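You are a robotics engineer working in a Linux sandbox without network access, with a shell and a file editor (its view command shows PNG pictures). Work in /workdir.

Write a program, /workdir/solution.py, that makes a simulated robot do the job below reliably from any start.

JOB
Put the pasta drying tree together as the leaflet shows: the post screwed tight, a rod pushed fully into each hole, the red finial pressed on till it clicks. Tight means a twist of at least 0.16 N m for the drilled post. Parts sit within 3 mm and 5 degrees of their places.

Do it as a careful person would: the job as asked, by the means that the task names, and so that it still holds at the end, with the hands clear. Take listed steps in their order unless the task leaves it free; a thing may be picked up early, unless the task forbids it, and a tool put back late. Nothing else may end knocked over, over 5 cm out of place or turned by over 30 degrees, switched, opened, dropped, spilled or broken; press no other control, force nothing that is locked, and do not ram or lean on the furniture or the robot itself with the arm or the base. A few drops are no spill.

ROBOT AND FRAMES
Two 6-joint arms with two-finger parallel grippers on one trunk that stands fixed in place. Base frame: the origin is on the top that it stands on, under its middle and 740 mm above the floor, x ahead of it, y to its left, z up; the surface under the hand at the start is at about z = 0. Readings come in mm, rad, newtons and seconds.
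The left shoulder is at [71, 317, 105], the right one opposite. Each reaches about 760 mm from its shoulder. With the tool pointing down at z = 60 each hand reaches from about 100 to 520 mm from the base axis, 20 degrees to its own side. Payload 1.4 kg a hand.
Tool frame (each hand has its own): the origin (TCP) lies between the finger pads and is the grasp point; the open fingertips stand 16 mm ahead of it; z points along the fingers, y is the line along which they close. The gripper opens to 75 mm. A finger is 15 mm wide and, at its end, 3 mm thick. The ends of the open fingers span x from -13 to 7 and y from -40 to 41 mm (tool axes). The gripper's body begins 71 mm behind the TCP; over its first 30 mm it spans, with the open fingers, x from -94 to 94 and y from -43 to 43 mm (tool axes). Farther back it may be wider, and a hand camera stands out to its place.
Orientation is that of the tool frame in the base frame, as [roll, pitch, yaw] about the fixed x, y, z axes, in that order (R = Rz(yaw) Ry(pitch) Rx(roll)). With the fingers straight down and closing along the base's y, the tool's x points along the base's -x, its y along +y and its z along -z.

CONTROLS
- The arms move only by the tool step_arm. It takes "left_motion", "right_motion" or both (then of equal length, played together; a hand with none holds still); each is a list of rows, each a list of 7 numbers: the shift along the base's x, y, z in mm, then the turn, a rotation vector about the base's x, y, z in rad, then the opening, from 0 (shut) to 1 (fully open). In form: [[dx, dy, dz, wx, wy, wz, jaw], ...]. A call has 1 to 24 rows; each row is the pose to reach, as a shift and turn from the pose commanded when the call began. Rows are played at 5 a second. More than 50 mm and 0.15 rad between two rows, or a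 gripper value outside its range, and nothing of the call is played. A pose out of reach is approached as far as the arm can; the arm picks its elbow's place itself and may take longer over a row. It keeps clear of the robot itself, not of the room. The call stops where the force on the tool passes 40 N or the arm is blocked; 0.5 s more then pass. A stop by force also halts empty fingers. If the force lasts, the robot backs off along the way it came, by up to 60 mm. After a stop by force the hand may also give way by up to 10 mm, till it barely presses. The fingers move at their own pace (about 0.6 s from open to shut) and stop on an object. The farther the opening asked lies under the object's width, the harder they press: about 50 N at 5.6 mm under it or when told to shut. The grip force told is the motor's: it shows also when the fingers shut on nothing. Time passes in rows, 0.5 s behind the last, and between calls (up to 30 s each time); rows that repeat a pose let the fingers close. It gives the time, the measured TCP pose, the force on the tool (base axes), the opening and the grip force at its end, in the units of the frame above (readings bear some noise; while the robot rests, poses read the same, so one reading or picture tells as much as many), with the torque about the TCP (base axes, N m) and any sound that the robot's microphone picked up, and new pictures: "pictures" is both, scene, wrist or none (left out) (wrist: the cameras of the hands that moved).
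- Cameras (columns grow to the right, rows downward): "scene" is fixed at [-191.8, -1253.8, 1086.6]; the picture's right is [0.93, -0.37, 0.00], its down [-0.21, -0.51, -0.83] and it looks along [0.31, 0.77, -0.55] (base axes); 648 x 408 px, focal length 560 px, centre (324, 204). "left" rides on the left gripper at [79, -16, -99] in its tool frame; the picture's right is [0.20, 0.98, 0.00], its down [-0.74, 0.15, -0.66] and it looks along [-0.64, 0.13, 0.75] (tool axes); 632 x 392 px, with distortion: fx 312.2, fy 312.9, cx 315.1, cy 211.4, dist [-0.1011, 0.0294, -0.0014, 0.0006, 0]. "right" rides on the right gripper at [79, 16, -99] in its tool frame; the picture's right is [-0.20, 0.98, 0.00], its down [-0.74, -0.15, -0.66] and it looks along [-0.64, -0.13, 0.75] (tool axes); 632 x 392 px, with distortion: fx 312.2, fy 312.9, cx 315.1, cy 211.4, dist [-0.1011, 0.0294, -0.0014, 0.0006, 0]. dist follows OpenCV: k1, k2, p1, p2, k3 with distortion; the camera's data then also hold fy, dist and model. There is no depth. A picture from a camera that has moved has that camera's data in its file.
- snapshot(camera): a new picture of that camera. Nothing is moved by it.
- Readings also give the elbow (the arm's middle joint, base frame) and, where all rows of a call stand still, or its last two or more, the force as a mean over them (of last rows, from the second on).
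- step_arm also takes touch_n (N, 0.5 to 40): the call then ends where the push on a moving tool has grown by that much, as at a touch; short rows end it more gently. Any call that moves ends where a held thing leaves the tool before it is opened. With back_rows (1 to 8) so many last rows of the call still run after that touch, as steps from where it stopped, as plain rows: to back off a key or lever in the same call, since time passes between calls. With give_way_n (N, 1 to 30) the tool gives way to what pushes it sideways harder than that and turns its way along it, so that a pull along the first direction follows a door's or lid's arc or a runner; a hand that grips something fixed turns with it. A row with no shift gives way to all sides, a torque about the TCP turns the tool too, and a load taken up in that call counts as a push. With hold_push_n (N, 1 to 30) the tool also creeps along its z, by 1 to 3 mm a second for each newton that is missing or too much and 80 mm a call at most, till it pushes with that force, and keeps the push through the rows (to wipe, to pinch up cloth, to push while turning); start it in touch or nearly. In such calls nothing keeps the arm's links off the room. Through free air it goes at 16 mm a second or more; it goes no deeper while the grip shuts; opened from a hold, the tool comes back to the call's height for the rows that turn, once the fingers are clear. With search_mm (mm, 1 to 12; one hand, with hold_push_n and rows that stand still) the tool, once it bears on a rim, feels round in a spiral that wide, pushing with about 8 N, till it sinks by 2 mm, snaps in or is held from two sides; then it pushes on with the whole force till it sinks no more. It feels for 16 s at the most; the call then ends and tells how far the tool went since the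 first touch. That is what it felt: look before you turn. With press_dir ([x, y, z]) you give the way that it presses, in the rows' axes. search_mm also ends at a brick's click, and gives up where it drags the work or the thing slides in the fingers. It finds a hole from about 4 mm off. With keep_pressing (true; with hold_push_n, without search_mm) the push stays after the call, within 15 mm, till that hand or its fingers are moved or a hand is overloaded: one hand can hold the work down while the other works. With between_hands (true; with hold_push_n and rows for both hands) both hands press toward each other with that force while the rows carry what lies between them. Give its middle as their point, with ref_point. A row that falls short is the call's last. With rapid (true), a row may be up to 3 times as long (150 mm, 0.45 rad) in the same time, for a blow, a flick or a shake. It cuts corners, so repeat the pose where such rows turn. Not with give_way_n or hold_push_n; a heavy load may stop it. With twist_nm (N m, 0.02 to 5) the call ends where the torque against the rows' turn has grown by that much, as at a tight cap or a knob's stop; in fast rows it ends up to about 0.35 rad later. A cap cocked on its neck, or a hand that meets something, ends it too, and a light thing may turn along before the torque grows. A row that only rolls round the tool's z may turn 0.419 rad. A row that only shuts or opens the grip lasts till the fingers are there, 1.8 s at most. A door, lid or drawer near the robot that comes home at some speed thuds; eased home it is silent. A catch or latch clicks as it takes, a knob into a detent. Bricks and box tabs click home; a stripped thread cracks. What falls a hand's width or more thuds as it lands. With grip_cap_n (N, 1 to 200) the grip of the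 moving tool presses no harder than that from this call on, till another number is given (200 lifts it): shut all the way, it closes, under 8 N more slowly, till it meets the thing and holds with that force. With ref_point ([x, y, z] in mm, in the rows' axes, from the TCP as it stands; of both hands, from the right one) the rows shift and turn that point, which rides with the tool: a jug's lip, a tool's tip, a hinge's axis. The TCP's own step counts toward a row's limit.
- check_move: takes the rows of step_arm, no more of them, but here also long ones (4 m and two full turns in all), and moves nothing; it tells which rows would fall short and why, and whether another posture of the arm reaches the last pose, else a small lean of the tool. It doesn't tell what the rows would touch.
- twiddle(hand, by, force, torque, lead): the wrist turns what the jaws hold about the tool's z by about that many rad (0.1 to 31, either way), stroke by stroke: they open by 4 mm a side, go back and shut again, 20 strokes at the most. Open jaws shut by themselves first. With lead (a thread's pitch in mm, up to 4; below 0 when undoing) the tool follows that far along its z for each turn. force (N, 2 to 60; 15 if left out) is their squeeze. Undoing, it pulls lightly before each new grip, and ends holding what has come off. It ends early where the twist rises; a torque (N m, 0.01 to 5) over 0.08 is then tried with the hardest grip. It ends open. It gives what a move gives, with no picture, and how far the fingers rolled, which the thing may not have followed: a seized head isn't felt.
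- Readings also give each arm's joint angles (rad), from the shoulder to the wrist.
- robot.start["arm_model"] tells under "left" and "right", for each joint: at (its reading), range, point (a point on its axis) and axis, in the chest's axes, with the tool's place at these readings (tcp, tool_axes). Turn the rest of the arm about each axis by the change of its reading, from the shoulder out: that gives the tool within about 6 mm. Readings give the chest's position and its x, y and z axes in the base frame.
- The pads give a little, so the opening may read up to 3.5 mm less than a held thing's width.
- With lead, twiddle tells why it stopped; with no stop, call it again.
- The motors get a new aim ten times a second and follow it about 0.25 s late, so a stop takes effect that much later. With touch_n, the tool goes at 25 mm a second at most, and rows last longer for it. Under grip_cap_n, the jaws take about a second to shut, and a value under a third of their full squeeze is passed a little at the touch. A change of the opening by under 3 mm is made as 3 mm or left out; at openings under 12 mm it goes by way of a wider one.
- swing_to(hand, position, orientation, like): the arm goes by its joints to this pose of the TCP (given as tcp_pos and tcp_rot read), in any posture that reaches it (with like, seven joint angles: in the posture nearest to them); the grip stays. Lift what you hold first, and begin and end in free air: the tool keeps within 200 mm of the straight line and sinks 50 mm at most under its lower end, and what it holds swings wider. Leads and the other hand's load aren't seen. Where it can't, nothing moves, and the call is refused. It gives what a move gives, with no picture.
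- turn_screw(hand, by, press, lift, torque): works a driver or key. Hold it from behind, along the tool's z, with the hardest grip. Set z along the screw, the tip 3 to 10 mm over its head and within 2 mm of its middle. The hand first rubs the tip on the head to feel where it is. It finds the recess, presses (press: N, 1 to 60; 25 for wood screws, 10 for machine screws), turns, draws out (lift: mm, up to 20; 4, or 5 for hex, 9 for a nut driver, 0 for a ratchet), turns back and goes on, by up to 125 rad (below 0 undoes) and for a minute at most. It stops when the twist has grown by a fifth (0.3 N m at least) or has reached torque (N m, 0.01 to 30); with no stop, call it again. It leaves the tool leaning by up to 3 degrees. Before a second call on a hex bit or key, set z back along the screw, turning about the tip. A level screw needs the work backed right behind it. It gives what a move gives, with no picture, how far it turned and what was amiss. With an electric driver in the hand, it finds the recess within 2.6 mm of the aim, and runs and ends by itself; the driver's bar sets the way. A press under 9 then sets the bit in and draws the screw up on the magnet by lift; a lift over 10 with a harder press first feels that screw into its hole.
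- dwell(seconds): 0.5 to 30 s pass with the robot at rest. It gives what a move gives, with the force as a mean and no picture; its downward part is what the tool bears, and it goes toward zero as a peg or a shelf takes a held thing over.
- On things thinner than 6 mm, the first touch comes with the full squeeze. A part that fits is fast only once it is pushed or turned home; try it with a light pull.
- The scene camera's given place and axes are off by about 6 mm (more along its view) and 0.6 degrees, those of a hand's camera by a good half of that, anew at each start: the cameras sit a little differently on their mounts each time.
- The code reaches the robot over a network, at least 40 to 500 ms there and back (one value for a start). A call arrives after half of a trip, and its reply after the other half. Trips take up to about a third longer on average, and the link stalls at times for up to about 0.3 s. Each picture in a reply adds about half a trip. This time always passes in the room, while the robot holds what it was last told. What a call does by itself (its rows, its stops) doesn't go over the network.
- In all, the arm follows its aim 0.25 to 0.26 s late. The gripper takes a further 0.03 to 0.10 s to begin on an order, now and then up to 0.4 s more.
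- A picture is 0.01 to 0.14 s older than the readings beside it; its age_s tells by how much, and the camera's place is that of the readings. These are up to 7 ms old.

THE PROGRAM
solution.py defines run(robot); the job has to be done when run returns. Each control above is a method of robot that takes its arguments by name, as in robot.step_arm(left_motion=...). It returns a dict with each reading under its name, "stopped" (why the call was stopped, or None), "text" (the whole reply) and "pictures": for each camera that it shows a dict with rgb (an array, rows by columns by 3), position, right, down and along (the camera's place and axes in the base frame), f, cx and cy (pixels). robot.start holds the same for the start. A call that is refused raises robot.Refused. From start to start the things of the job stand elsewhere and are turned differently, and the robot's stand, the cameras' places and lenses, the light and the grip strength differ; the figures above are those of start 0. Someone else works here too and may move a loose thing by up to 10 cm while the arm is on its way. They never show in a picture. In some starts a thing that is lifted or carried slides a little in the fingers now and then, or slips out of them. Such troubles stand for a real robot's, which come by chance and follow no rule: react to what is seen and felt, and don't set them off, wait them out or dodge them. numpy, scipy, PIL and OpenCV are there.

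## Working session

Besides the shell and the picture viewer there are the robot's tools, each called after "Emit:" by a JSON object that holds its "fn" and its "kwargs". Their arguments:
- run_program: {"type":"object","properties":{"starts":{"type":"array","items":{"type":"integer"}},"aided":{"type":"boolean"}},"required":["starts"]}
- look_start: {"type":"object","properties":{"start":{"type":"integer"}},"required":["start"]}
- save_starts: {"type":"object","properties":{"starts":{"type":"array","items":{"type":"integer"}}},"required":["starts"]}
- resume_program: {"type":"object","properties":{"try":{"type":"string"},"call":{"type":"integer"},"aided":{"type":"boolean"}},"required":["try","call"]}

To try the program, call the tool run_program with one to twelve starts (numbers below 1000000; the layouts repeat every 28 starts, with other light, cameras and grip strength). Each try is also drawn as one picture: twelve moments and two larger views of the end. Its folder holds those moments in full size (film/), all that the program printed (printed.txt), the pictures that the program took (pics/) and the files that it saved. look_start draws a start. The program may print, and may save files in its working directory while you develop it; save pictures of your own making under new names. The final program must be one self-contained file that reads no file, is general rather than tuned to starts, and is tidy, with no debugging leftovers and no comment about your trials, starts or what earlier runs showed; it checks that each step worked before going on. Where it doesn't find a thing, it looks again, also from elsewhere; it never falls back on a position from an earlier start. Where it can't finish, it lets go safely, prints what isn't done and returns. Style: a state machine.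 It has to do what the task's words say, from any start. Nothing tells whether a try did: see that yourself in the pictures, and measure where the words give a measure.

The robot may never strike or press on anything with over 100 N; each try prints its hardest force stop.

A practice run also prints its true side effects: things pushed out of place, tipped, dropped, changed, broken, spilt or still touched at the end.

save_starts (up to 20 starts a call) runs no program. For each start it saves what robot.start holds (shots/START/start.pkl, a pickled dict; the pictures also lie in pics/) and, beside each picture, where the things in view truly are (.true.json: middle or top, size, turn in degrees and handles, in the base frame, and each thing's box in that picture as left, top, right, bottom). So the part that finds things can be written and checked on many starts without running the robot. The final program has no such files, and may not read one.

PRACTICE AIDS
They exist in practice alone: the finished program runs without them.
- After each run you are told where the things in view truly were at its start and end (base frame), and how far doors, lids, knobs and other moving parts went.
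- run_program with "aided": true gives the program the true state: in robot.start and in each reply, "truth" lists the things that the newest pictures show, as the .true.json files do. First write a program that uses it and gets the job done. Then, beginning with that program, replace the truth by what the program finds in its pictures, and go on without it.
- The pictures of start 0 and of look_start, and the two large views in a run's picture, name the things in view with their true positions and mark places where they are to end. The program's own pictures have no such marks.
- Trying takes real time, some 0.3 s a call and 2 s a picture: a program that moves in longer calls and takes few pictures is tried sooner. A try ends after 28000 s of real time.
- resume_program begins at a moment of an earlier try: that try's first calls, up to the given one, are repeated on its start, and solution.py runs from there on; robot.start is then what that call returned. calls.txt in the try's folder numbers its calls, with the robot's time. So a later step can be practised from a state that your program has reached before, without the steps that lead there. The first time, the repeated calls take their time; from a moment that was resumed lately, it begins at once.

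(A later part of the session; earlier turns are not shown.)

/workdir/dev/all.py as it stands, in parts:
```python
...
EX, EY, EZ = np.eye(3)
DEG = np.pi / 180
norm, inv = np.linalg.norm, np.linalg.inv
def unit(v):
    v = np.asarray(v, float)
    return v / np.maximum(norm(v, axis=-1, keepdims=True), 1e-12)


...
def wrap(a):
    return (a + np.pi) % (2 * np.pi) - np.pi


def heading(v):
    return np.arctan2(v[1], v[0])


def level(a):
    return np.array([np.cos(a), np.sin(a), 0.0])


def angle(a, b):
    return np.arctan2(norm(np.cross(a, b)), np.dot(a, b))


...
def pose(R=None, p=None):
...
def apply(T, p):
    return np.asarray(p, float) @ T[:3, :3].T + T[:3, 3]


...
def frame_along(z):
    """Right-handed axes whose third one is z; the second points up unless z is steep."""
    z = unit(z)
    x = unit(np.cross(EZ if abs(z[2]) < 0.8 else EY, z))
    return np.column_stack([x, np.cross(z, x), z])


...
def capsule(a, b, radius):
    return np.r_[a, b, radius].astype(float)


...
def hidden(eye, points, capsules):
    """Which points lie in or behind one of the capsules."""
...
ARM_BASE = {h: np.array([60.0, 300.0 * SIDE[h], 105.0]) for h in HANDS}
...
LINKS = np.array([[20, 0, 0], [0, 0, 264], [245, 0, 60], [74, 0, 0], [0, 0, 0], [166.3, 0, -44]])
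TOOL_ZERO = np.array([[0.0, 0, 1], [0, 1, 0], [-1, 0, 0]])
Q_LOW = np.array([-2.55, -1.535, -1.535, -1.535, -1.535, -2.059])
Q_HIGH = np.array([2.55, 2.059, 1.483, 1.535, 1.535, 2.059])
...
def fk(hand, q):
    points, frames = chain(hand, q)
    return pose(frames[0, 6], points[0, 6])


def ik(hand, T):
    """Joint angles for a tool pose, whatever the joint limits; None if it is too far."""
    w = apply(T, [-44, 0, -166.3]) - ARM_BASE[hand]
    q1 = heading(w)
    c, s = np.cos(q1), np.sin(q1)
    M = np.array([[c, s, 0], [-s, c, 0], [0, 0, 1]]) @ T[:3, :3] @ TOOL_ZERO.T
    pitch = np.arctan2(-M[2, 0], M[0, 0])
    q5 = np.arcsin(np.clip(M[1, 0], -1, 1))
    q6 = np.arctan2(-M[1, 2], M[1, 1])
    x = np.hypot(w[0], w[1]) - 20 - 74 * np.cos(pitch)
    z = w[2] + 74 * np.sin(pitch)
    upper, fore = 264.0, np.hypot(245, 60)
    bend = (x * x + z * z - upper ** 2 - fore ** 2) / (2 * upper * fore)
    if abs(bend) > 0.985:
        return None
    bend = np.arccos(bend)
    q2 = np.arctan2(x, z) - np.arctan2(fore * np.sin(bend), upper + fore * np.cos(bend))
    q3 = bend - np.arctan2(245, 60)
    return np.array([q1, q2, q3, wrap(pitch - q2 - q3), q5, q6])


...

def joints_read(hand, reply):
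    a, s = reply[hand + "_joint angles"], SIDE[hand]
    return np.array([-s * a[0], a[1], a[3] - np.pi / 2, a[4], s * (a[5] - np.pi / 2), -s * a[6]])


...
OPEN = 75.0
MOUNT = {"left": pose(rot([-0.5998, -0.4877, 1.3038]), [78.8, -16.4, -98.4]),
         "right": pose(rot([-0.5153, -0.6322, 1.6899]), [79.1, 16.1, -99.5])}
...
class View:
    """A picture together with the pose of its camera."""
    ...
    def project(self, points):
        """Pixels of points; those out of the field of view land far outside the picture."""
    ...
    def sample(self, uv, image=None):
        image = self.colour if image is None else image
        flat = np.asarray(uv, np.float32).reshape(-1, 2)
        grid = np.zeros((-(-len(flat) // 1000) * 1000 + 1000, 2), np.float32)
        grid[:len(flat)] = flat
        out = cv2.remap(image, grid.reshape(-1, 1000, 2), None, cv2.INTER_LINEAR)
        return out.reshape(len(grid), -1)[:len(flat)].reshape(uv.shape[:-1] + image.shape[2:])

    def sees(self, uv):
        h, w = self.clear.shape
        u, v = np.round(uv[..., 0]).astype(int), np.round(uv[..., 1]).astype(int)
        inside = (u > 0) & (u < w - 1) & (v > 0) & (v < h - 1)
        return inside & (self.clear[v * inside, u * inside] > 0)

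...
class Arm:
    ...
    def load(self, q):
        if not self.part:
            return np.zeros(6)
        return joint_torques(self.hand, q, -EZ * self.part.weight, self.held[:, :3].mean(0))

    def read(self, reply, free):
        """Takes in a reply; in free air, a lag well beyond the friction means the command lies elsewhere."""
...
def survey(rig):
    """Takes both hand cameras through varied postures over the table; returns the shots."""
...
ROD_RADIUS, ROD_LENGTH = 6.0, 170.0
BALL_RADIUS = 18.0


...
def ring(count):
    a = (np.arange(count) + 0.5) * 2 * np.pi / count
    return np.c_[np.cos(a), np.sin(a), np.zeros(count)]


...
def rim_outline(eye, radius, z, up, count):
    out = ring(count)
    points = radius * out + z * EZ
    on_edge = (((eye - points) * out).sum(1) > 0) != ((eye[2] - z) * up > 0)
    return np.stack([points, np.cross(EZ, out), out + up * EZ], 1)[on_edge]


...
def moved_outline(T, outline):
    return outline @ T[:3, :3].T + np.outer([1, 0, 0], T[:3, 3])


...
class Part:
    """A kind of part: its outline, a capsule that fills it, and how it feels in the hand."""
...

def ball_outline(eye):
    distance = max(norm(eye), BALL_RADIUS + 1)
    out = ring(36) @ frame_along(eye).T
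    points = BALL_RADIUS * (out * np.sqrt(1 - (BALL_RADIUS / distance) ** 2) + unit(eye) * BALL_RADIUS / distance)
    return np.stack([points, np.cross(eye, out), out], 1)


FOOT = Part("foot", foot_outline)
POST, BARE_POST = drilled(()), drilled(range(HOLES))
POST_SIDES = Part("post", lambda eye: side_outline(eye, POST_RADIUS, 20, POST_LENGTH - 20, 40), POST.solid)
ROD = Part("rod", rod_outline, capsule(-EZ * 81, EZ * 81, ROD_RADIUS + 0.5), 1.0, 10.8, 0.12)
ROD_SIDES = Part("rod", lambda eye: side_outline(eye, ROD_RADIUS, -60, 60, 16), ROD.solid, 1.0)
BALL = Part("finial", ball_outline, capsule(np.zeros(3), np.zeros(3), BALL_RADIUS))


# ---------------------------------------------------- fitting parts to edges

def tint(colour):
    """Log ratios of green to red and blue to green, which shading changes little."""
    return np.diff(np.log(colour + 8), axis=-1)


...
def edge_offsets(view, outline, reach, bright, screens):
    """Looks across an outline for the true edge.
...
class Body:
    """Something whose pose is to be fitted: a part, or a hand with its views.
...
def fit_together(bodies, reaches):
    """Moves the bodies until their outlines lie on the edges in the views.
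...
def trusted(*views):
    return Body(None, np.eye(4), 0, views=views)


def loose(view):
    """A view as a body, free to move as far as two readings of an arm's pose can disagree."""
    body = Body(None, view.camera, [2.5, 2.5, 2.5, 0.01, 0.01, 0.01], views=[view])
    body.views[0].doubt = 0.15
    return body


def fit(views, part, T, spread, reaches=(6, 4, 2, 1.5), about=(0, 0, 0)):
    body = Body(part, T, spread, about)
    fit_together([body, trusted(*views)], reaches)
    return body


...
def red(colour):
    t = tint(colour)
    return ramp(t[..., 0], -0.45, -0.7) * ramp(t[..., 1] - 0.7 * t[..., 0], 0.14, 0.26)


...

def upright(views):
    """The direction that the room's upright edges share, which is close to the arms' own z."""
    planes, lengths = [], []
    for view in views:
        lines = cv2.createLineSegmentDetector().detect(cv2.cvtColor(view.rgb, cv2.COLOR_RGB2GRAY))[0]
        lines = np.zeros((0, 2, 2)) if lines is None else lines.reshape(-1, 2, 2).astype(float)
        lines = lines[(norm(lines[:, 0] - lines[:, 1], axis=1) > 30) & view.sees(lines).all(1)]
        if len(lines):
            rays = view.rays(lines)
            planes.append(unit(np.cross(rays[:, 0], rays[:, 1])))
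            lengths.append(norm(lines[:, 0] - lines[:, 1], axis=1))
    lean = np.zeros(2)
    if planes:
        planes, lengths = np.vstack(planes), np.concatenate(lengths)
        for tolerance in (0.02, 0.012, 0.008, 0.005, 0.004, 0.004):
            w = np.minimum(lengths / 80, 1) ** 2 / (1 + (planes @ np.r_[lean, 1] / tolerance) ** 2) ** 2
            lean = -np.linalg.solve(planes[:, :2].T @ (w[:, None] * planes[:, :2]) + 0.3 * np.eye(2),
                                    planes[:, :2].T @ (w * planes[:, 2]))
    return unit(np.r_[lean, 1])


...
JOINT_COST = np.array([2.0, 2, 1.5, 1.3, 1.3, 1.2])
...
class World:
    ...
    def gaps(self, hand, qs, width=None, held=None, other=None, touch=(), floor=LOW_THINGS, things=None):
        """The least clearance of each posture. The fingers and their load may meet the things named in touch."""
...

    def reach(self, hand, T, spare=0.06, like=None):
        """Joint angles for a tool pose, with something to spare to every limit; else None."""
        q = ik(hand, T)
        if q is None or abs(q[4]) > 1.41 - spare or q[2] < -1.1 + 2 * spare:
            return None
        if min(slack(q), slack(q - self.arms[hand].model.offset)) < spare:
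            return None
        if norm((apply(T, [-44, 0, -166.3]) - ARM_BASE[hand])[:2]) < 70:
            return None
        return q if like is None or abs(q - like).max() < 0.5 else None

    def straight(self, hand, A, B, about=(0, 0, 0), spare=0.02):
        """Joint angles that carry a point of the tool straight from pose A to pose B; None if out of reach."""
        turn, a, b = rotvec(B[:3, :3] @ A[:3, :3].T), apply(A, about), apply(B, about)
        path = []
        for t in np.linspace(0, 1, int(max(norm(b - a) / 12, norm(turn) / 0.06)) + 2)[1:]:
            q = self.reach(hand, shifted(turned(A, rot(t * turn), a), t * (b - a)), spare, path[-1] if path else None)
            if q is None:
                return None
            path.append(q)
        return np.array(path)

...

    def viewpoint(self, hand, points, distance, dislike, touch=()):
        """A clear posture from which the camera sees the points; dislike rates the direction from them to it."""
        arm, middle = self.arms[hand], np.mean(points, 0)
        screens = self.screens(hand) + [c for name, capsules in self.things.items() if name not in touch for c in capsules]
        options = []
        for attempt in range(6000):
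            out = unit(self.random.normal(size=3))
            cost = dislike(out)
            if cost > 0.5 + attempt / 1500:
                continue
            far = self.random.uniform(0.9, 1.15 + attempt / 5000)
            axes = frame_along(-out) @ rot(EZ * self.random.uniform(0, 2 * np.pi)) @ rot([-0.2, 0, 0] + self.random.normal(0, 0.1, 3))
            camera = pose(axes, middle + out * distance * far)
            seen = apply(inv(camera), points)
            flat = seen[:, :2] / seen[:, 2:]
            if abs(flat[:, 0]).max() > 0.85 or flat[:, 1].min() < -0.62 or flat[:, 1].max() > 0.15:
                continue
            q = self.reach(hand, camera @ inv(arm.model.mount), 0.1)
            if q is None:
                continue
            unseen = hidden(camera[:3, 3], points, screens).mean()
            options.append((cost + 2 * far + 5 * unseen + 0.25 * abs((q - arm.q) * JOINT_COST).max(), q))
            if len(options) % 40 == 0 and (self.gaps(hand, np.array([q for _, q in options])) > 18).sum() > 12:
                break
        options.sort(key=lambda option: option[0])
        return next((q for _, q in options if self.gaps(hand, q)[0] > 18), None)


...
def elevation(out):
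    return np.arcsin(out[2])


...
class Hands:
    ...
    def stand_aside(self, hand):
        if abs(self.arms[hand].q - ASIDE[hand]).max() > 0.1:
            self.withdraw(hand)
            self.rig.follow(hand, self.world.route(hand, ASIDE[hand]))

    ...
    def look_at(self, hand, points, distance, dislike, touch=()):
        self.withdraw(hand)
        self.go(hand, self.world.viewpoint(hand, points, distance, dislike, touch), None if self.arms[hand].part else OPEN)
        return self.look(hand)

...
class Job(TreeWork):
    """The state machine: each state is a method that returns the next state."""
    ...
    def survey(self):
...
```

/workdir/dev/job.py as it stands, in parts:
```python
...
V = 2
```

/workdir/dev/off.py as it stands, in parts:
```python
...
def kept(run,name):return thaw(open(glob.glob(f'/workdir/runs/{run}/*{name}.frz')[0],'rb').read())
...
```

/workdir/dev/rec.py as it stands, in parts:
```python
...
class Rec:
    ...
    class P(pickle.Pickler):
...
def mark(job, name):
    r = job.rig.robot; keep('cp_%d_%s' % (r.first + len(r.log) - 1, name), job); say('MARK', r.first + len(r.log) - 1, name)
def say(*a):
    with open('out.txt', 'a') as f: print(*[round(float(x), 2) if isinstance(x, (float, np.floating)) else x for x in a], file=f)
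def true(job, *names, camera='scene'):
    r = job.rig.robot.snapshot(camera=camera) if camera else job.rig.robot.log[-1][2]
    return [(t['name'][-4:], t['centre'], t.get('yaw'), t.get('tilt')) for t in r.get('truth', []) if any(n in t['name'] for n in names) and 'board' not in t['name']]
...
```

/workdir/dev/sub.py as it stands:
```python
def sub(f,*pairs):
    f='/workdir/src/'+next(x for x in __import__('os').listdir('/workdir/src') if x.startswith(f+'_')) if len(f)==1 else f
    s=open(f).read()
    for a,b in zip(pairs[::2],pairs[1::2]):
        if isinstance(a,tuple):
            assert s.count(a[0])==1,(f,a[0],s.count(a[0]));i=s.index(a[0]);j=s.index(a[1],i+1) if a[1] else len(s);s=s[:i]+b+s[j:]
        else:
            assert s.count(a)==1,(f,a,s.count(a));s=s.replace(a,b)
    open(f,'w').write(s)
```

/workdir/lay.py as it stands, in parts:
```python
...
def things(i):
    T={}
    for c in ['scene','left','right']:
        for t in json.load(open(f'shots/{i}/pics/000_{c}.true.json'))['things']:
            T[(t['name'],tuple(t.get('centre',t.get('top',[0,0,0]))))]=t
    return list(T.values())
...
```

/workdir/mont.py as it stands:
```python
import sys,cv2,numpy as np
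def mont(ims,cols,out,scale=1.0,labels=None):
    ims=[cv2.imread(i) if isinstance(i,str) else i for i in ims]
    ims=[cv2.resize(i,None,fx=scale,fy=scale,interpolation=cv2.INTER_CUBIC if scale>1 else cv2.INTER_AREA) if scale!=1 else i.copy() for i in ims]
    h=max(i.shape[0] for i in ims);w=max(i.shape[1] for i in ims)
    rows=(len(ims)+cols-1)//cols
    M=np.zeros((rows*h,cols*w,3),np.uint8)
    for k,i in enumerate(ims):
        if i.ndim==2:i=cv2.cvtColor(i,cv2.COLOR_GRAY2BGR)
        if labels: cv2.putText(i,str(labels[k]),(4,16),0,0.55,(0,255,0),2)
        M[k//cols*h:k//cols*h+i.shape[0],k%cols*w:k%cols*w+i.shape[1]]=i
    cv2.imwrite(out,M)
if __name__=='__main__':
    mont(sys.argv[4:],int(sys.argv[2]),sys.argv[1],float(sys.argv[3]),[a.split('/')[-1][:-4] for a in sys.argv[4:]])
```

```bash
cd /workdir && cat lay.py && python3 - <<'E'
from lay import *
import numpy as np, cv2
for t in things(8): print(t['name'],t.get('centre') or t.get('top'),t['size'],t.get('yaw'))
ims=[]
for i in range(28):
    im=np.full((190,380,3),255,np.uint8);P=lambda p:(int(190-p[1]/4.5),int(185-p[0]/4.5))
    for t in things(i):
        c=t.get('centre') or t.get('top')
        if c is None or max(t['size'])>700: continue
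        a=np.radians(t.get('yaw') or 0);R=np.array([[np.cos(a),-np.sin(a)],[np.sin(a),np.cos(a)]])
        if 'foot' in t['name']:
            cv2.circle(im,P(c),19,(0,100,255),1);s=np.sign(c[1]);m=np.array([340,140*s]);d=(np.array(c[:2])-m)/[30,50];site=m+d/max(1,np.linalg.norm(d))*[30,50];cv2.circle(im,P(site),19,(0,180,0),1);continue
        pts=[P(np.array(c[:2])+R@(np.array(t['size'][:2])/2*s)) for s in ([1,1],[1,-1],[-1,-1],[-1,1])]
        cv2.polylines(im,[np.array(pts)],True,(0,0,255) if 'finial' in t['name'] else (255,0,0) if 'board' in t['name'] else (0,0,0),1)
    for y in(300,-300):cv2.circle(im,P((60,y)),12,(128,128,128),-1)
    cv2.putText(im,str(i),(3,14),0,.5,(0,0,0));im[-1]=0;im[:,-1]=0;ims.append(im)
cv2.imwrite('/tmp/lay.png',np.vstack([np.hstack(ims[r*4:r*4+4]) for r in range(7)]))
E
```

```text
import pickle,json
S=[pickle.load(open(f'shots/{i}/start.pkl','rb')) for i in range(28)]
def things(i):
    T={}
    for c in ['scene','left','right']:
        for t in json.load(open(f'shots/{i}/pics/000_{c}.true.json'))['things']:
            T[(t['name'],tuple(t.get('centre',t.get('top',[0,0,0]))))]=t
    return list(T.values())
if __name__=='__main__':
  for i in range(28):
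    T=things(i)
    print(i,'L',[int(v) for v in S[i]['left_tcp_pos']],'R',[int(v) for v in S[i]['right_tcp_pos']],S[i]['right_tcp_rot'][2],'cam',S[i]['pictures']['scene']['position'].astype(int),S[i]['pictures']['scene']['f'],'rods',sum(t['name']=='beech rod' for t in T))
    print('    ',' | '.join(f"{t['name'].split()[-1]} {[int(v) for v in t.get('centre',t.get('top',[]))]} {t.get('yaw',0):.0f}" for t in T if t['name']!='beech rod' and t.get('centre',[0,0,-1])[2]>0 and abs(t['centre'][1])<800))
    print('     odd rods',[(t['centre'],t['yaw'],t['foot_top_z']) for t in T if t['name']=='beech rod' and t['foot_top_z']!=[17,31]])
pasta tree foot [263.0, -108.0, 20.0] [170.0, 170.0, 40.0] 64.0
beech rod [300.0, 156.0, 24.0] [170.0, 12.0, 12.0] 0.0
beech rod [300.0, 201.0, 24.0] [170.0, 12.0, 12.0] 0.0
beech rod [408.0, 215.0, 14.0] [170.0, 12.0, 12.0] 87.0
beech rod [239.0, 267.0, 14.0] [170.0, 12.0, 12.0] 21.0
beech rod [263.0, 356.0, 14.0] [170.0, 12.0, 12.0] -19.0
beech rod [300.0, -346.0, 24.0] [170.0, 12.0, 12.0] 0.0
beech rod [392.0, -387.0, 21.0] [170.0, 12.0, 12.0] -175.0
beech rod [300.0, -436.0, 24.0] [170.0, 12.0, 12.0] 0.0
beech rod [300.0, -481.0, 24.0] [170.0, 12.0, 12.0] 0.0
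drilled post [343.0, -279.0, 35.0] [42.0, 42.0, 287.0] -90.0
left rod board [340.0, 255.0, 12.0] [260.0, 330.0, 24.0] -90.0
right rod board [340.0, -375.0, 18.0] [260.0, 330.0, 35.0] -90.0
pasta tree leaflet [633.0, -411.0, 133.0] [420.0, 193.0, 265.0] -90.0Traceback (most recent call last):
  File "<stdin>", line 3, in <module>
KeyError: 'size'
```

View /tmp/lay.png

```text
The path /tmp/lay.png does not exist. Please provide a valid path.
```

```bash
cd /workdir && cat > dev/t23.py <<'E'
import sys;sys.path.insert(0,'/workdir')
from lay import *
import numpy as np, cv2
ims=[]
for i in range(28):
    im=np.full((190,380,3),255,np.uint8);P=lambda p:(int(190-p[1]/4.5),int(185-p[0]/4.5))
    for t in things(i):
        c=t.get('centre') or t.get('top')
        if c is None or 'size' not in t or max(t['size'])>700: continue
        a=np.radians(t.get('yaw') or 0);R=np.array([[np.cos(a),-np.sin(a)],[np.sin(a),np.cos(a)]])
        if 'foot' in t['name']:
            cv2.circle(im,P(c),19,(0,100,255),1);s=np.sign(c[1]);m=np.array([340,140*s]);d=(np.array(c[:2])-m)/[30,50];site=m+d/max(1,np.linalg.norm(d))*[30,50];cv2.circle(im,P(site),19,(0,180,0),1);continue
        size=np.array(t['size'][1:] if 'post' in t['name'] else t['size'][:2])
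        pts=[P(np.array(c[:2])+R@(size/2*s)) for s in ([1,1],[1,-1],[-1,-1],[-1,1])]
        cv2.polylines(im,[np.array(pts)],True,(0,0,255) if 'finial' in t['name'] else (255,0,0) if 'board' in t['name'] else (0,0,0),1)
    for y in(300,-300):cv2.circle(im,P((60,y)),12,(128,128,128),-1)
    cv2.putText(im,str(i),(3,14),0,.5,(0,0,0));im[-1]=0;im[:,-1]=0;ims.append(im)
cv2.imwrite('/tmp/lay.png',np.vstack([np.hstack(ims[r*4:r*4+4]) for r in range(7)]))
E
python3 dev/t23.py
```

```text
(no output)
```

View /tmp/lay.png

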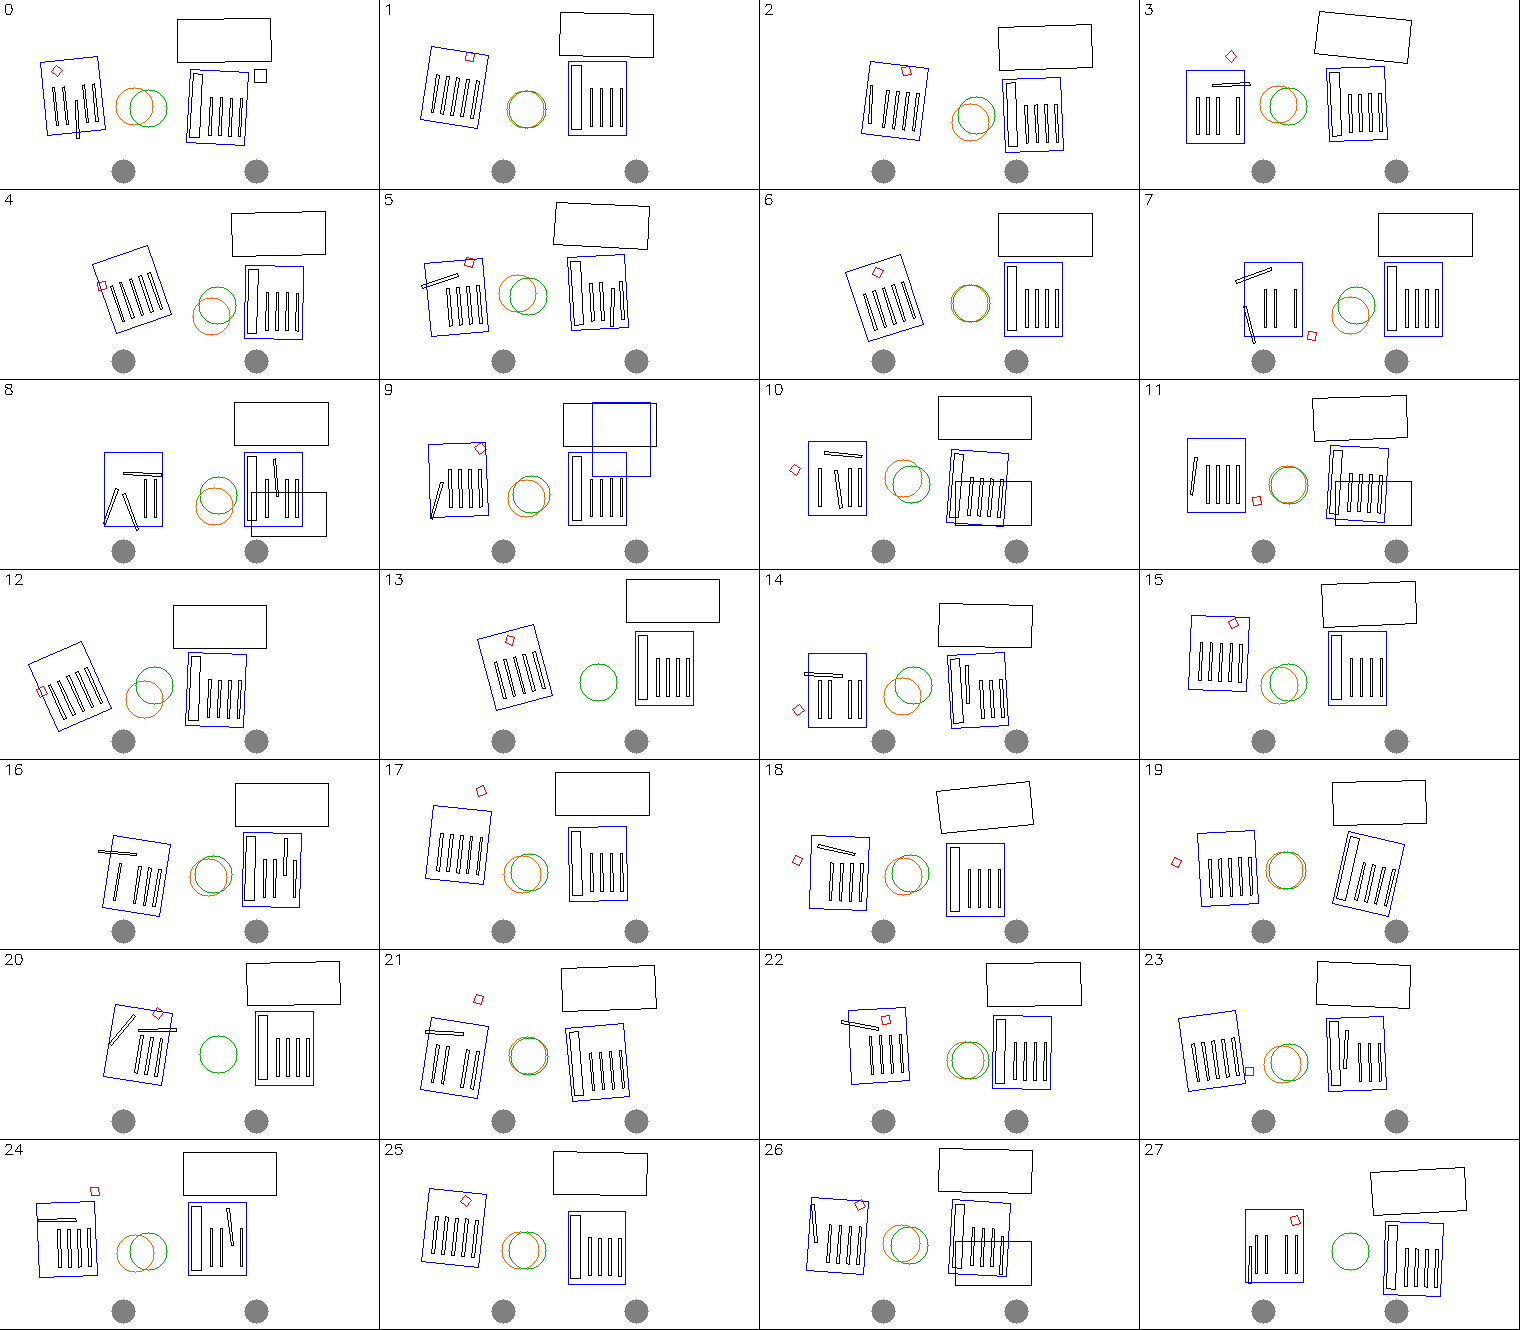

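```bash
cd /workdir
cat > /tmp/ed.py <<'E'
exec(open('dev/sub.py').read())
sub('a',('def ik(hand, T):','def joints_read'),'''def ik_all(hand, T):
    """Joint angles for any number of tool poses, whatever the joint limits; NaN for those too far off."""
    w = T[..., :3, :] @ WRIST - ARM_BASE[hand]
    q1 = np.arctan2(w[..., 1], w[..., 0])
    c, s, M = np.cos(q1)[..., None], np.sin(q1)[..., None], T[..., :3, :3] @ TOOL_ZERO.T
    ahead, aside = c * M[..., 0, :] + s * M[..., 1, :], c * M[..., 1, :] - s * M[..., 0, :]
    pitch = np.arctan2(-M[..., 2, 0], ahead[..., 0])
    x = np.hypot(w[..., 0], w[..., 1]) - 20 - 74 * np.cos(pitch)
    z = w[..., 2] + 74 * np.sin(pitch)
    upper, fore = 264.0, np.hypot(245, 60)
    bend = (x * x + z * z - upper ** 2 - fore ** 2) / (2 * upper * fore)
    bend = np.arccos(np.where(abs(bend) > 0.985, np.nan, bend))
    q2 = np.arctan2(x, z) - np.arctan2(fore * np.sin(bend), upper + fore * np.cos(bend))
    q3 = bend - np.arctan2(245, 60)
    return np.array([q1, q2, q3, wrap(pitch - q2 - q3), np.arcsin(aside[..., 0] * (1 - 1e-12)),
                     np.arctan2(-aside[..., 2], aside[..., 1])]).T


def ik(hand, T):
    q = ik_all(hand, T)
    return None if np.isnan(q[2]) else q


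def slack(q):
    """How far the nearest joint is from its end."""
    return np.minimum(q - Q_LOW, Q_HIGH - q).min(-1)


''','TOOL_ZERO = ','WRIST = np.array([-44, 0, -166.3, 1])\nTOOL_ZERO = ')
sub('f',('    def reach(self','    def straight'),'''    def within(self, hand, T, q, spare):
        """Whether postures keep something to spare to every limit."""
        wrist = (T @ WRIST)[..., :2] - ARM_BASE[hand][:2]
        return (abs(q[..., 4]) < 1.41 - spare) & (q[..., 2] > 2 * spare - 1.1) & (norm(wrist, axis=-1) > 70) & \\
            (slack(q) > spare) & (slack(q - self.arms[hand].model.offset) > spare)

    def reach(self, hand, T, spare=0.06, like=None):
        """Joint angles for a tool pose; None if it is out of reach."""
        q = ik(hand, T)
        return q if q is not None and self.within(hand, T, q, spare) and (like is None or abs(q - like).max() < 0.5) else None

''',('    def viewpoint',None),'''    def viewpoint(self, hand, points, distance, dislike, touch=()):
        """A clear posture from which the camera sees the points; dislike rates the direction from them to it."""
        arm, count = self.arms[hand], 40000
        cameras = np.tile(np.eye(4), (count, 1, 1))
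        cameras[:, :3, :3] = Rotation.from_quat(self.random.normal(size=(count, 4))).as_matrix()
        out = -unit(np.einsum("nij,nj->ni", cameras[:, :3, :3], self.random.normal([0, -0.2, 1], [0.12, 0.08, 0], (count, 3))))
        far = 0.9 + self.random.exponential(0.3, count)
        cameras[:, :3, 3] = np.mean(points, 0) + out * distance * far[:, None]
        tools = cameras @ inv(arm.model.mount)
        qs = ik_all(hand, tools)
        cameras, out, far, qs = (a[self.within(hand, tools, qs, 0.1)] for a in (cameras, out, far, qs))
        seen = (points - cameras[:, None, :3, 3]) @ cameras[:, :3, :3]
        cut_off = (abs(seen[..., :2] / seen[..., 2:] - [0, -0.24]) > [0.85, 0.39]).any(-1).mean(-1)
        cost = np.array([dislike(o) for o in out]) + 2 * far + 8 * cut_off + 0.25 * abs((qs - arm.q) * JOINT_COST).max(1)
        screens = self.screens(hand) + [c for name, capsules in self.things.items() if name not in touch for c in capsules]
        best, least = None, np.inf
        for i in np.argsort(cost):
            if cost[i] < least:
                total = cost[i] + 5 * hidden(cameras[i, :3, 3], points, screens).mean()
                if total < least and self.gaps(hand, qs[i], arm.width if arm.part else OPEN) > 22:
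                    best, least = qs[i], total
        return best
''')
E
python3 /tmp/ed.py && cat > dev/t24.py <<'E'
exec(open('dev/off.py').read())
J=kept('027_start12','set_post');w=J.world;up=w.up
t=time.time()
P=np.vstack([apply(J.foot, 70 * ring(6)), J.foot[:3, 3] + 130 * up])
for i in range(3):
    q=w.viewpoint('left',P,230,lambda o:2*abs(elevation(o)-.5));C=fk('left',q)@MOUNT['left'];print(q,C[:3,3]-P.mean(0),time.time()-t)
T=fk('left',q);t=time.time()
for i in range(1000):w.reach('left',T)
print(time.time()-t)
E
OMP_NUM_THREADS=1 python3 dev/t24.py; cat > dev/e30.py <<'E'
exec(open('dev/job.py').read()) if 0 else None
def experiment(robot,J):
    J=Job(robot);J.survey();mark(J,'fetch_post')
    r=[t for k,_,r in robot.log for t in r.get('truth',[]) if 'finial' in t['name']][-1];say({k:v for k,v in r.items() if k!='box'},J.finial is not None and J.finial[:3,3],J.foot[:3,3],true(J,'foot'))
    c=J.finial[:3,3] if J.finial is not None else np.array(r['centre'],float);V=[]
    J.stand_aside('right')
    near=heading(ARM_BASE['left']-c)
    for az,el in((0,1.5),(0,.5),(1.3,.5),(-1.3,.5),(0,.9),(3.1,.9)):
        d=level(near+az)*np.cos(el)+EZ*np.sin(el)
        v=J.look_at('left',c+20*ring(4),140,lambda o:3*angle(o,d));V.append((v.rgb,v.f,v.centre,v.dist,v.camera,v.clear))
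        say(v.eye-c)
    pickle.dump((V,c,J.world.up,J.world.base),open('ball.pkl','wb'))
E
python3 build.py dev/e30.py 600
```

```text
[-0.8 -0.8  0.7  1.1  0.2 -0.5] [-187.6   11.2  140. ] 0.08075284957885742
[-0.9 -0.9  0.9  1.   0.5 -1.6] [-143.5  -84.8  129.3] 0.14366888999938965
[-1.  -0.8  0.8  1.2  0.4 -1.3] [-185.9  -61.   136.8] 0.212327241897583
0.03349184989929199
```

Emit:
{"fn": "run_program", "kwargs": {"starts": [3,17,12], "aided": true}}

```text
start 3: the program ran to its end; ended at 99 s after 68 calls; force stops 0; side effects: none; picture: runs/028_start3/film.png
truly, at the start (base frame, mm): pasta tree foot middle [363.0, 230.0, 20.0], turned 2.0 degrees; beech rod middle [311.0, 414.0, 24.0], turned 0.0 degrees; beech rod middle [451.0, 445.0, 14.0], turned 92.0 degrees; beech rod middle [311.0, 504.0, 24.0], turned 0.0 degrees; beech rod middle [311.0, 549.0, 24.0], turned 0.0 degrees; beech rod middle [311.0, 594.0, 24.0], turned 0.0 degrees; beech rod middle [323.0, -93.0, 24.0], turned 2.0 degrees; beech rod middle [324.0, -138.0, 24.0], turned 2.0 degrees; beech rod middle [326.0, -183.0, 24.0], turned 2.0 degrees; beech rod middle [327.0, -228.0, 24.0], turned 2.0 degrees; drilled post middle [364.0, -25.0, 35.0], turned -88.0 degrees; red finial middle [578.0, 444.0, 18.0], turned -135.0 degrees; right rod board middle [364.0, -121.0, 18.0], turned -88.0 degrees; yellow t-shirt middle [598.0, 199.0, 32.0], its own corners (two of the hem, then the upper outer ends) [[519.0, 195.0, 1.0], [591.0, 203.0, 1.0], [647.0, 101.0, 1.0], [543.0, 276.0, 1.0]], the middle of its top edge [682.0, 177.0, 5.0], 21% lying open; left rod board middle [351.0, 514.0, 12.0], turned -90.0 degrees; pasta tree leaflet middle [665.0, -150.0,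 133.0], turned -96.0 degrees
truly, at the end (base frame, mm): pasta tree foot middle [363.0, 230.0, 20.0], turned 2.0 degrees; beech rod middle [311.0, 414.0, 24.0], turned 0.0 degrees; beech rod middle [451.0, 445.0, 14.0], turned 92.0 degrees; beech rod middle [311.0, 504.0, 24.0], turned 0.0 degrees; beech rod middle [311.0, 549.0, 24.0], turned 0.0 degrees; beech rod middle [311.0, 594.0, 24.0], turned 0.0 degrees; beech rod middle [323.0, -93.0, 24.0], turned 2.0 degrees; beech rod middle [324.0, -138.0, 24.0], turned 2.0 degrees; beech rod middle [326.0, -183.0, 24.0], turned 2.0 degrees; beech rod middle [327.0, -228.0, 24.0], turned 2.0 degrees; drilled post middle [364.0, -25.0, 35.0], turned -88.0 degrees; red finial middle [578.0, 444.0, 18.0], turned -135.0 degrees; left rod board middle [351.0, 514.0, 12.0], turned -90.0 degrees; yellow t-shirt middle [598.0, 199.0, 32.0], its own corners (two of the hem, then the upper outer ends) [[519.0, 195.0, 1.0], [591.0, 203.0, 1.0], [647.0, 101.0, 1.0], [543.0, 276.0, 1.0]], the middle of its top edge [682.0, 177.0, 5.0], 21% lying open; right rod board middle [364.0, -121.0, 18.0], turned -88.0 degrees

start 17: the program ran to its end; ended at 114 s after 69 calls; force stops 0; side effects: none; picture: runs/028_start17/film.png
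truly, at the start (base frame, mm): pasta tree foot middle [317.0, 214.0, 20.0], turned 60.0 degrees; beech rod middle [400.0, 407.0, 24.0], turned -6.0 degrees; beech rod middle [405.0, 452.0, 24.0], turned -6.0 degrees; beech rod middle [409.0, 496.0, 24.0], turned -6.0 degrees; beech rod middle [414.0, 541.0, 24.0], turned -6.0 degrees; beech rod middle [418.0, 586.0, 24.0], turned -6.0 degrees; beech rod middle [325.0, -98.0, 24.0], turned 1.0 degrees; beech rod middle [326.0, -143.0, 24.0], turned 1.0 degrees; beech rod middle [326.0, -188.0, 24.0], turned 1.0 degrees; beech rod middle [327.0, -233.0, 24.0], turned 1.0 degrees; drilled post middle [367.0, -31.0, 35.0], turned -89.0 degrees; red finial middle [693.0, 400.0, 18.0], turned 18.0 degrees; right rod board middle [365.0, -127.0, 18.0], turned -89.0 degrees; left rod board middle [450.0, 502.0, 12.0], turned -96.0 degrees; pasta tree leaflet middle [681.0, -146.0, 133.0], turned -90.0 degrees
truly, at the end (base frame, mm): pasta tree foot middle [317.0, 214.0, 20.0], turned 60.0 degrees; beech rod middle [400.0, 407.0, 24.0], turned -6.0 degrees; beech rod middle [405.0, 452.0, 24.0], turned -6.0 degrees; beech rod middle [409.0, 496.0, 24.0], turned -6.0 degrees; beech rod middle [414.0, 541.0, 24.0], turned -6.0 degrees; beech rod middle [325.0, -98.0, 24.0], turned 1.0 degrees; beech rod middle [326.0, -143.0, 24.0], turned 1.0 degrees; drilled post middle [367.0, -31.0, 35.0], turned -89.0 degrees; red finial middle [693.0, 400.0, 18.0], turned 18.0 degrees; yellow t-shirt middle [598.0, 199.0, 32.0], its own corners (two of the hem, then the upper outer ends) [[519.0, 195.0, 1.0], [591.0, 203.0, 1.0], [647.0, 101.0, 1.0], [543.0, 276.0, 1.0]], the middle of its top edge [682.0, 177.0, 5.0], 21%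 lying open; left rod board middle [450.0, 502.0, 12.0], turned -96.0 degrees; right rod board middle [365.0, -127.0, 18.0], turned -89.0 degrees

start 12: the program ran to its end; ended at 110 s after 68 calls; force stops 0; side effects: none; picture: runs/028_start12/film.png
truly, at the start (base frame, mm): pasta tree foot middle [250.0, 204.0, 20.0], turned 43.0 degrees; beech rod middle [313.0, 433.0, 24.0], turned 24.0 degrees; beech rod middle [295.0, 474.0, 24.0], turned 24.0 degrees; beech rod middle [276.0, 515.0, 24.0], turned 24.0 degrees; beech rod middle [257.0, 556.0, 24.0], turned 24.0 degrees; beech rod middle [239.0, 597.0, 24.0], turned 24.0 degrees; beech rod middle [254.0, -86.0, 24.0], turned -2.0 degrees; beech rod middle [252.0, -131.0, 24.0], turned -2.0 degrees; beech rod middle [250.0, -176.0, 24.0], turned -2.0 degrees; beech rod middle [249.0, -221.0, 24.0], turned -2.0 degrees; drilled post middle [299.0, -21.0, 35.0], turned -92.0 degrees; red finial middle [285.0, 665.0, 26.0], turned -153.0 degrees; yellow t-shirt middle [498.0, 199.0, 32.0], its own corners (two of the hem, then the upper outer ends) [[419.0, 195.0, 1.0], [491.0, 203.0, 1.0], [547.0, 101.0, 1.0], [443.0, 276.0, 1.0]], the middle of its top edge [582.0, 177.0, 5.0], 21% lying open; right rod board middle [292.0, -117.0, 18.0], turned -92.0 degrees; pasta tree leaflet middle [575.0, -134.0, 133.0], turned -90.0 degrees; left rod board middle [309.0, 540.0, 12.0], turned -66.0 degrees
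truly, at the end (base frame, mm): pasta tree foot middle [250.0, 204.0, 20.0], turned 43.0 degrees; beech rod middle [313.0, 433.0, 24.0], turned 24.0 degrees; beech rod middle [295.0, 474.0, 24.0], turned 24.0 degrees; beech rod middle [276.0, 515.0, 24.0], turned 24.0 degrees; beech rod middle [257.0, 556.0, 24.0], turned 24.0 degrees; beech rod middle [239.0, 597.0, 24.0], turned 24.0 degrees; beech rod middle [254.0, -86.0, 24.0], turned -2.0 degrees; beech rod middle [252.0, -131.0, 24.0], turned -2.0 degrees; beech rod middle [250.0, -176.0, 24.0], turned -2.0 degrees; beech rod middle [249.0, -221.0, 24.0], turned -2.0 degrees; drilled post middle [299.0, -21.0, 35.0], turned -92.0 degrees; red finial middle [285.0, 665.0, 26.0], turned -153.0 degrees; left rod board middle [309.0, 540.0, 12.0], turned -66.0 degrees; right rod board middle [292.0, -117.0, 18.0], turned -92.0 degrees
```

```bash
cd /workdir && ./o | grep -v "^\[" && cat > dev/balls.py <<'E'
def ball_views(run):
    V,c,up,base=pickle.load(open(f'runs/{run}/ball.pkl','rb'));out=[]
    for rgb,f,centre,dist,cam,clear in V:
        v=View(dict(rgb=rgb,f=1,cx=0,cy=0),cam);v.f,v.centre,v.dist,v.clear=f,centre,dist,clear;out.append(v)
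    return out,c,up,base
def upright_crop(v,c,half=30,n=240,pts=()):
    F=frame_along(v.eye-c);a=np.linspace(-half,half,n);G=c+a[None,:,None]*F[:,0]-a[:,None,None]*F[:,1]
    im=cv2.remap(v.rgb[...,::-1],v.project(G).astype(np.float32),None,cv2.INTER_CUBIC)
    for P,col in zip(pts,[(0,255,0),(255,255,0)]):
        for p in P:
            d=p-v.eye;p=v.eye+d*((c-v.eye)@F[:,2])/(d@F[:,2])-c;cv2.circle(im,(int((p@F[:,0]/half+1)/2*(n-1)*16),int((1-p@F[:,1]/half)/2*(n-1)*16)),16,col,-1,cv2.LINE_AA,4)
    return im
E
python3 - <<'E'
exec(open('dev/off.py').read());exec(open('dev/balls.py').read())
rows=[]
for s in (3,17,12):
    V,c,up,base=ball_views(f'028_start{s}');rows.append(np.hstack([upright_crop(v,c) for v in V]))
cv2.imwrite('/tmp/b.png',np.vstack(rows))
E
```

```text
== runs/028_start12
MARK 54 fetch_post
{name: red finial centre: [285 665 26] size: [36 36 35] yaw: -153 tilt: 0 foot_top_z: [8 43]} [290.6 666.3 20.7] [254.7 203.4 18.9] [(foot [250 204 20] 43 0)]
== runs/028_start17
MARK 54 fetch_post
{name: red finial centre: [693 400 18] size: [36 36 35] yaw: 18 tilt: 101 foot_top_z: [-4 40]} [691.8 412 10.2] [318.5 218 20.4] [(foot [317 214 20] 60 0)]
== runs/028_start3
MARK 54 fetch_post
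{name: red finial centre: [578 444 18] size: [36 36 35] yaw: -135 tilt: 180 foot_top_z: [0 35]} [574.5 432.9 16.7] [354 222.8 25.6] [(foot [363 230 20] 2 0)]
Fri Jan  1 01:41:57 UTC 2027
```

View /tmp/b.png

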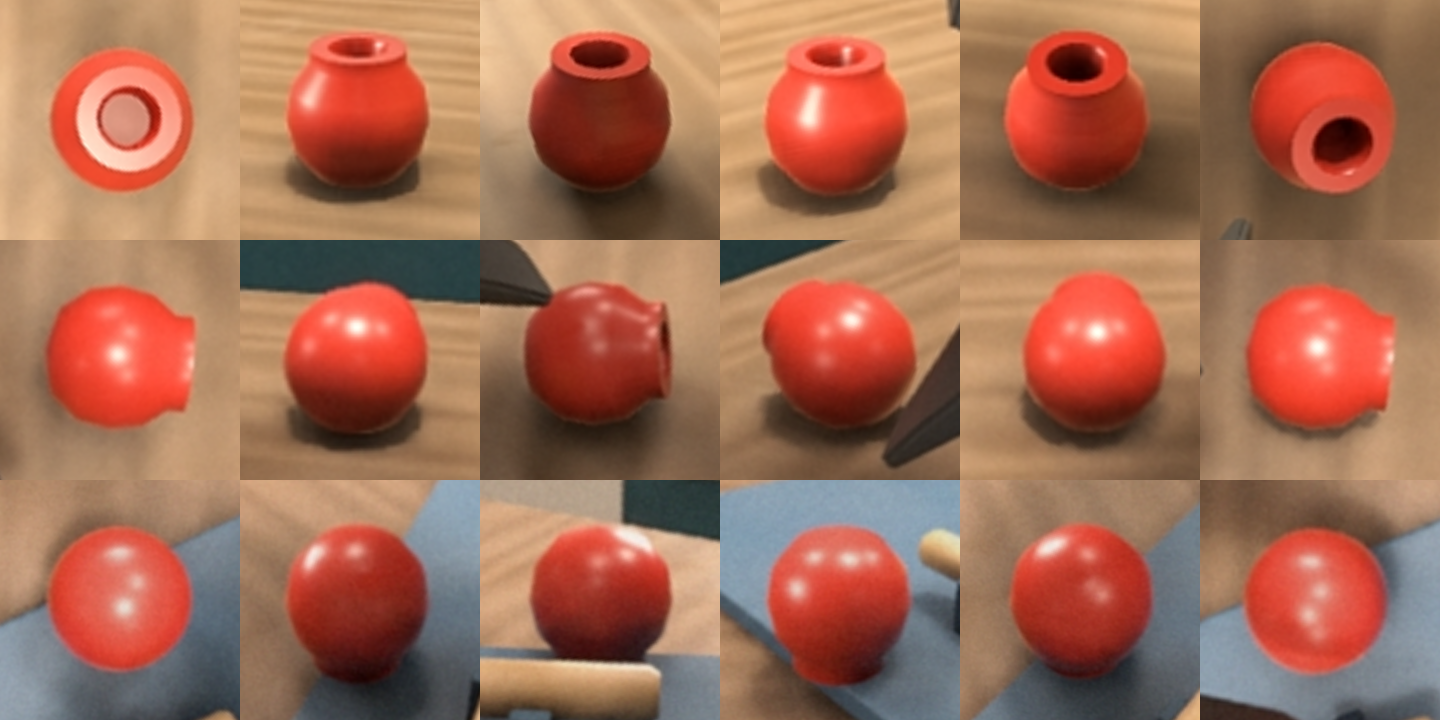

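```bash
cd /workdir && cat > /tmp/ed.py <<'E'
exec(open('dev/sub.py').read())
sub('e','BALL_RADIUS = 18.0\n','BALL_RADIUS, BALL_TOP, COLLAR_RADIUS, COLLAR_END, BORE_RADIUS = 17.8, 16.5, 12.0, 18.5, 7.0\n',
('def ball_outline','FOOT = Part'),'''def ball_outline(eye):
    distance = max(norm(eye), BALL_RADIUS + 1)
    out = ring(36) @ frame_along(eye).T
    points = BALL_RADIUS * (out * np.sqrt(1 - (BALL_RADIUS / distance) ** 2) + unit(eye) * BALL_RADIUS / distance)
    return np.stack([points, np.cross(eye, out), out], 1)


def beside_ball(eye, points):
    """How far outside the ball's outline points appear."""
    return norm(np.cross(unit(points - eye), eye), axis=-1) - BALL_RADIUS


def finial_outline(eye):
    ball, out = ball_outline(eye), ring(24)
    collar = rim_outline(eye, COLLAR_RADIUS, -COLLAR_END, -1, 48)
    bore = np.stack([BORE_RADIUS * out - COLLAR_END * EZ, np.cross(EZ, out), -out], 1)
    return np.vstack([ball[abs(ball[:, 0, 2] - 3) < 12], collar[beside_ball(eye, collar[:, 0]) > 0.4],
                      bore[unit(eye - bore[:, 0])[:, 2] < -0.3]])


''','BALL = Part("finial", ball_outline, capsule(np.zeros(3), np.zeros(3), BALL_RADIUS))\n',
'BALL = Part("finial", ball_outline)\nFINIAL = Part("finial", finial_outline, capsule(np.zeros(3), -3 * EZ, BALL_RADIUS), 0.0, 34.5, 0.2)\n',
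'def upright(views):','''def with_collar(views, centre):
    """The finial round a ball's middle, turned so that its collar and bore lie where the views show them."""
    ways = unit([way for way in itertools.product(range(-4, 5), repeat=3) if max(map(abs, way)) == 4])
    axes, score = np.array([frame_along(way) for way in ways]), np.zeros(len(ways))
    rim, face, bore = ((radius * ring(24) - (COLLAR_END - 0.7) * EZ) @ axes.transpose(0, 2, 1) for radius in (11, 9.5, 4))
    for view in views:
        eye, (on_rim, on_face, on_bore) = view.eye - centre, (view.project(centre + p) for p in (rim, face, bore))
        score += ((red(view.sample(on_rim)) - 0.4) * view.sees(on_rim) * (beside_ball(eye, rim) > 1)).sum(1)
        dark = np.log((view.sample(on_face).mean((1, 2)) + 8) / (view.sample(on_bore).mean((1, 2)) + 8))
        score += 20 * (np.clip(dark, 0, 0.5) - 0.15) * view.sees(on_bore).all(1) * (ways @ unit(eye) < -0.45)
    fits = [fit(views, FINIAL, pose(axes[i], centre), [2, 2, 2, 0.15, 0.15, 0], (3, 2, 1.5, 1)) for i in np.argsort(-score)[:3]]
    return max(fits, key=lambda f: f.share)


def upright(views):''')
E
python3 /tmp/ed.py; cat > dev/t25.py <<'E'
exec(open('dev/off.py').read());exec(open('dev/balls.py').read())
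rows=[];D=[]
for s in (3,17,12):
    V,c,up,base=ball_views(f'028_start{s}')
    for idx in ([0],[1],[4],[0,2],[1,2],[2,3],[0,1,2],range(6)):
        cams=[trusted(V[idx[0]])]+[loose(V[i]) for i in idx[1:]];b=Body(BALL,pose(p=c),[5,5,5,0,0,0]);fit_together([b]+cams,(6,3,2))
        W=[k.views[0] for k in cams];f=with_collar(W,b.T[:3,3]);z=f.T[:3,2]
        print(s,list(idx),'%.2f %d'%(f.share,f.count),f.T[:3,3],'tilt %.1f yaw %.0f'%(angle(z,up)/DEG,heading(z)/DEG))
    D.append((W,f.T))
    rows.append(np.hstack([upright_crop(v,c,pts=[moved_outline(f.T,finial_outline(apply(inv(f.T),v.eye)))[:,0]]) for v in W]))
    R=[]
    for v in W:
        O=moved_outline(f.T,finial_outline(apply(inv(f.T),v.eye)));p,n,off,w=edge_offsets(v,O,1.5,0,[]);L=apply(inv(f.T),p);R+=list(np.c_[L[:,2],norm(L[:,:2],axis=1),off*norm(v.eye-c)/312])
    R=np.array(R);print([(z,round(np.median(R[abs(R[:,0]-z)<1.5,2]),2)) for z in range(-8,15,3)],[round(np.median(R[(R[:,0]<-18)&(abs(R[:,1]-r)<1),2]),2) for r in(12,7)])
cv2.imwrite('/tmp/b.png',np.vstack(rows))
E
OMP_NUM_THREADS=1 python3 dev/t25.py 2>&1 | sed 's/np.float64//g'
```

```text
numpy/_core/fromnumeric.py:3860: RuntimeWarning: Mean of empty slice.
  return _methods._mean(a, axis=axis, dtype=dtype,
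numpy/_core/_methods.py:144: RuntimeWarning: invalid value encountered in scalar divide
  ret = ret.dtype.type(ret / rcount)
3 [0] 1.00 60 [575.  432.8  16.5] tilt 177.5 yaw -168
3 [1] 1.00 43 [575.3 433.5  17.5] tilt 168.0 yaw -160
3 [4] 1.00 75 [574.2 433.9  17. ] tilt 179.6 yaw 116
3 [0, 2] 1.00 133 [575.1 433.1  16.2] tilt 179.7 yaw -178
3 [1, 2] 0.99 141 [575.2 433.6  17.2] tilt 179.8 yaw 114
3 [2, 3] 0.97 139 [575.  433.7  16.7] tilt 179.8 yaw 123
3 [0, 1, 2] 0.96 193 [575.1 432.9  16.5] tilt 179.7 yaw -164
3 [0, 1, 2, 3, 4, 5] 0.95 397 [575.  432.8  16.6] tilt 179.7 yaw 104
[(-8, (0.54)), (-5, (0.01)), (-2, (0.24)), (1, (0.2)), (4, (-0.24)), (7, (0.45)), (10, (0.06)), (13, (-0.54))] [(-0.11), (-0.09)]
17 [0] 0.95 40 [690.4 412.7  10. ] tilt 100.6 yaw 175
17 [1] 1.00 47 [690.7 412.9  10.4] tilt 101.2 yaw 173
17 [4] 1.00 49 [692.  408.6  11.2] tilt 94.6 yaw 173
17 [0, 2] 0.88 70 [690.7 412.4  11.4] tilt 41.0 yaw -120
17 [1, 2] 0.90 81 [690.2 412.4  11.4] tilt 54.2 yaw -136
17 [2, 3] 1.00 82 [689.6 412.8  12. ] tilt 100.7 yaw 172
17 [0, 1, 2] 0.83 109 [690.6 412.4  11.5] tilt 43.2 yaw -141
17 [0, 1, 2, 3, 4, 5] 0.77 199 [690.4 412.4  12. ] tilt 45.3 yaw 164
[(-8, (-0.01)), (-5, (0.32)), (-2, (0.04)), (1, (0.06)), (4, (0.06)), (7, (0.02)), (10, (-0.32)), (13, (-0.04))] [(-0.69), (nan)]
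12 [0] 1.00 36 [290.5 666.7  21.3] tilt 28.8 yaw 63
12 [1] 1.00 51 [290.5 667.3  21.2] tilt 1.1 yaw 55
12 [4] 1.00 48 [291.6 667.7  20.6] tilt 5.8 yaw 69
12 [0, 2] 0.85 76 [290.5 666.6  21.2] tilt 26.0 yaw -71
12 [1, 2] 0.71 82 [290.5 667.8  21.3] tilt 67.9 yaw 109
12 [2, 3] 0.79 88 [290.4 667.1  21.4] tilt 78.0 yaw 138
12 [0, 1, 2] 0.90 113 [290.5 666.7  21.4] tilt 2.7 yaw 53
12 [0, 1, 2, 3, 4, 5] 0.95 245 [290.5 666.7  21.3] tilt 1.9 yaw 48
[(-8, (0.16)), (-5, (0.0)), (-2, (-0.18)), (1, (-0.05)), (4, (-0.08)), (7, (0.06)), (10, (-0.2)), (13, (0.03))] [(-0.06), (nan)]
```

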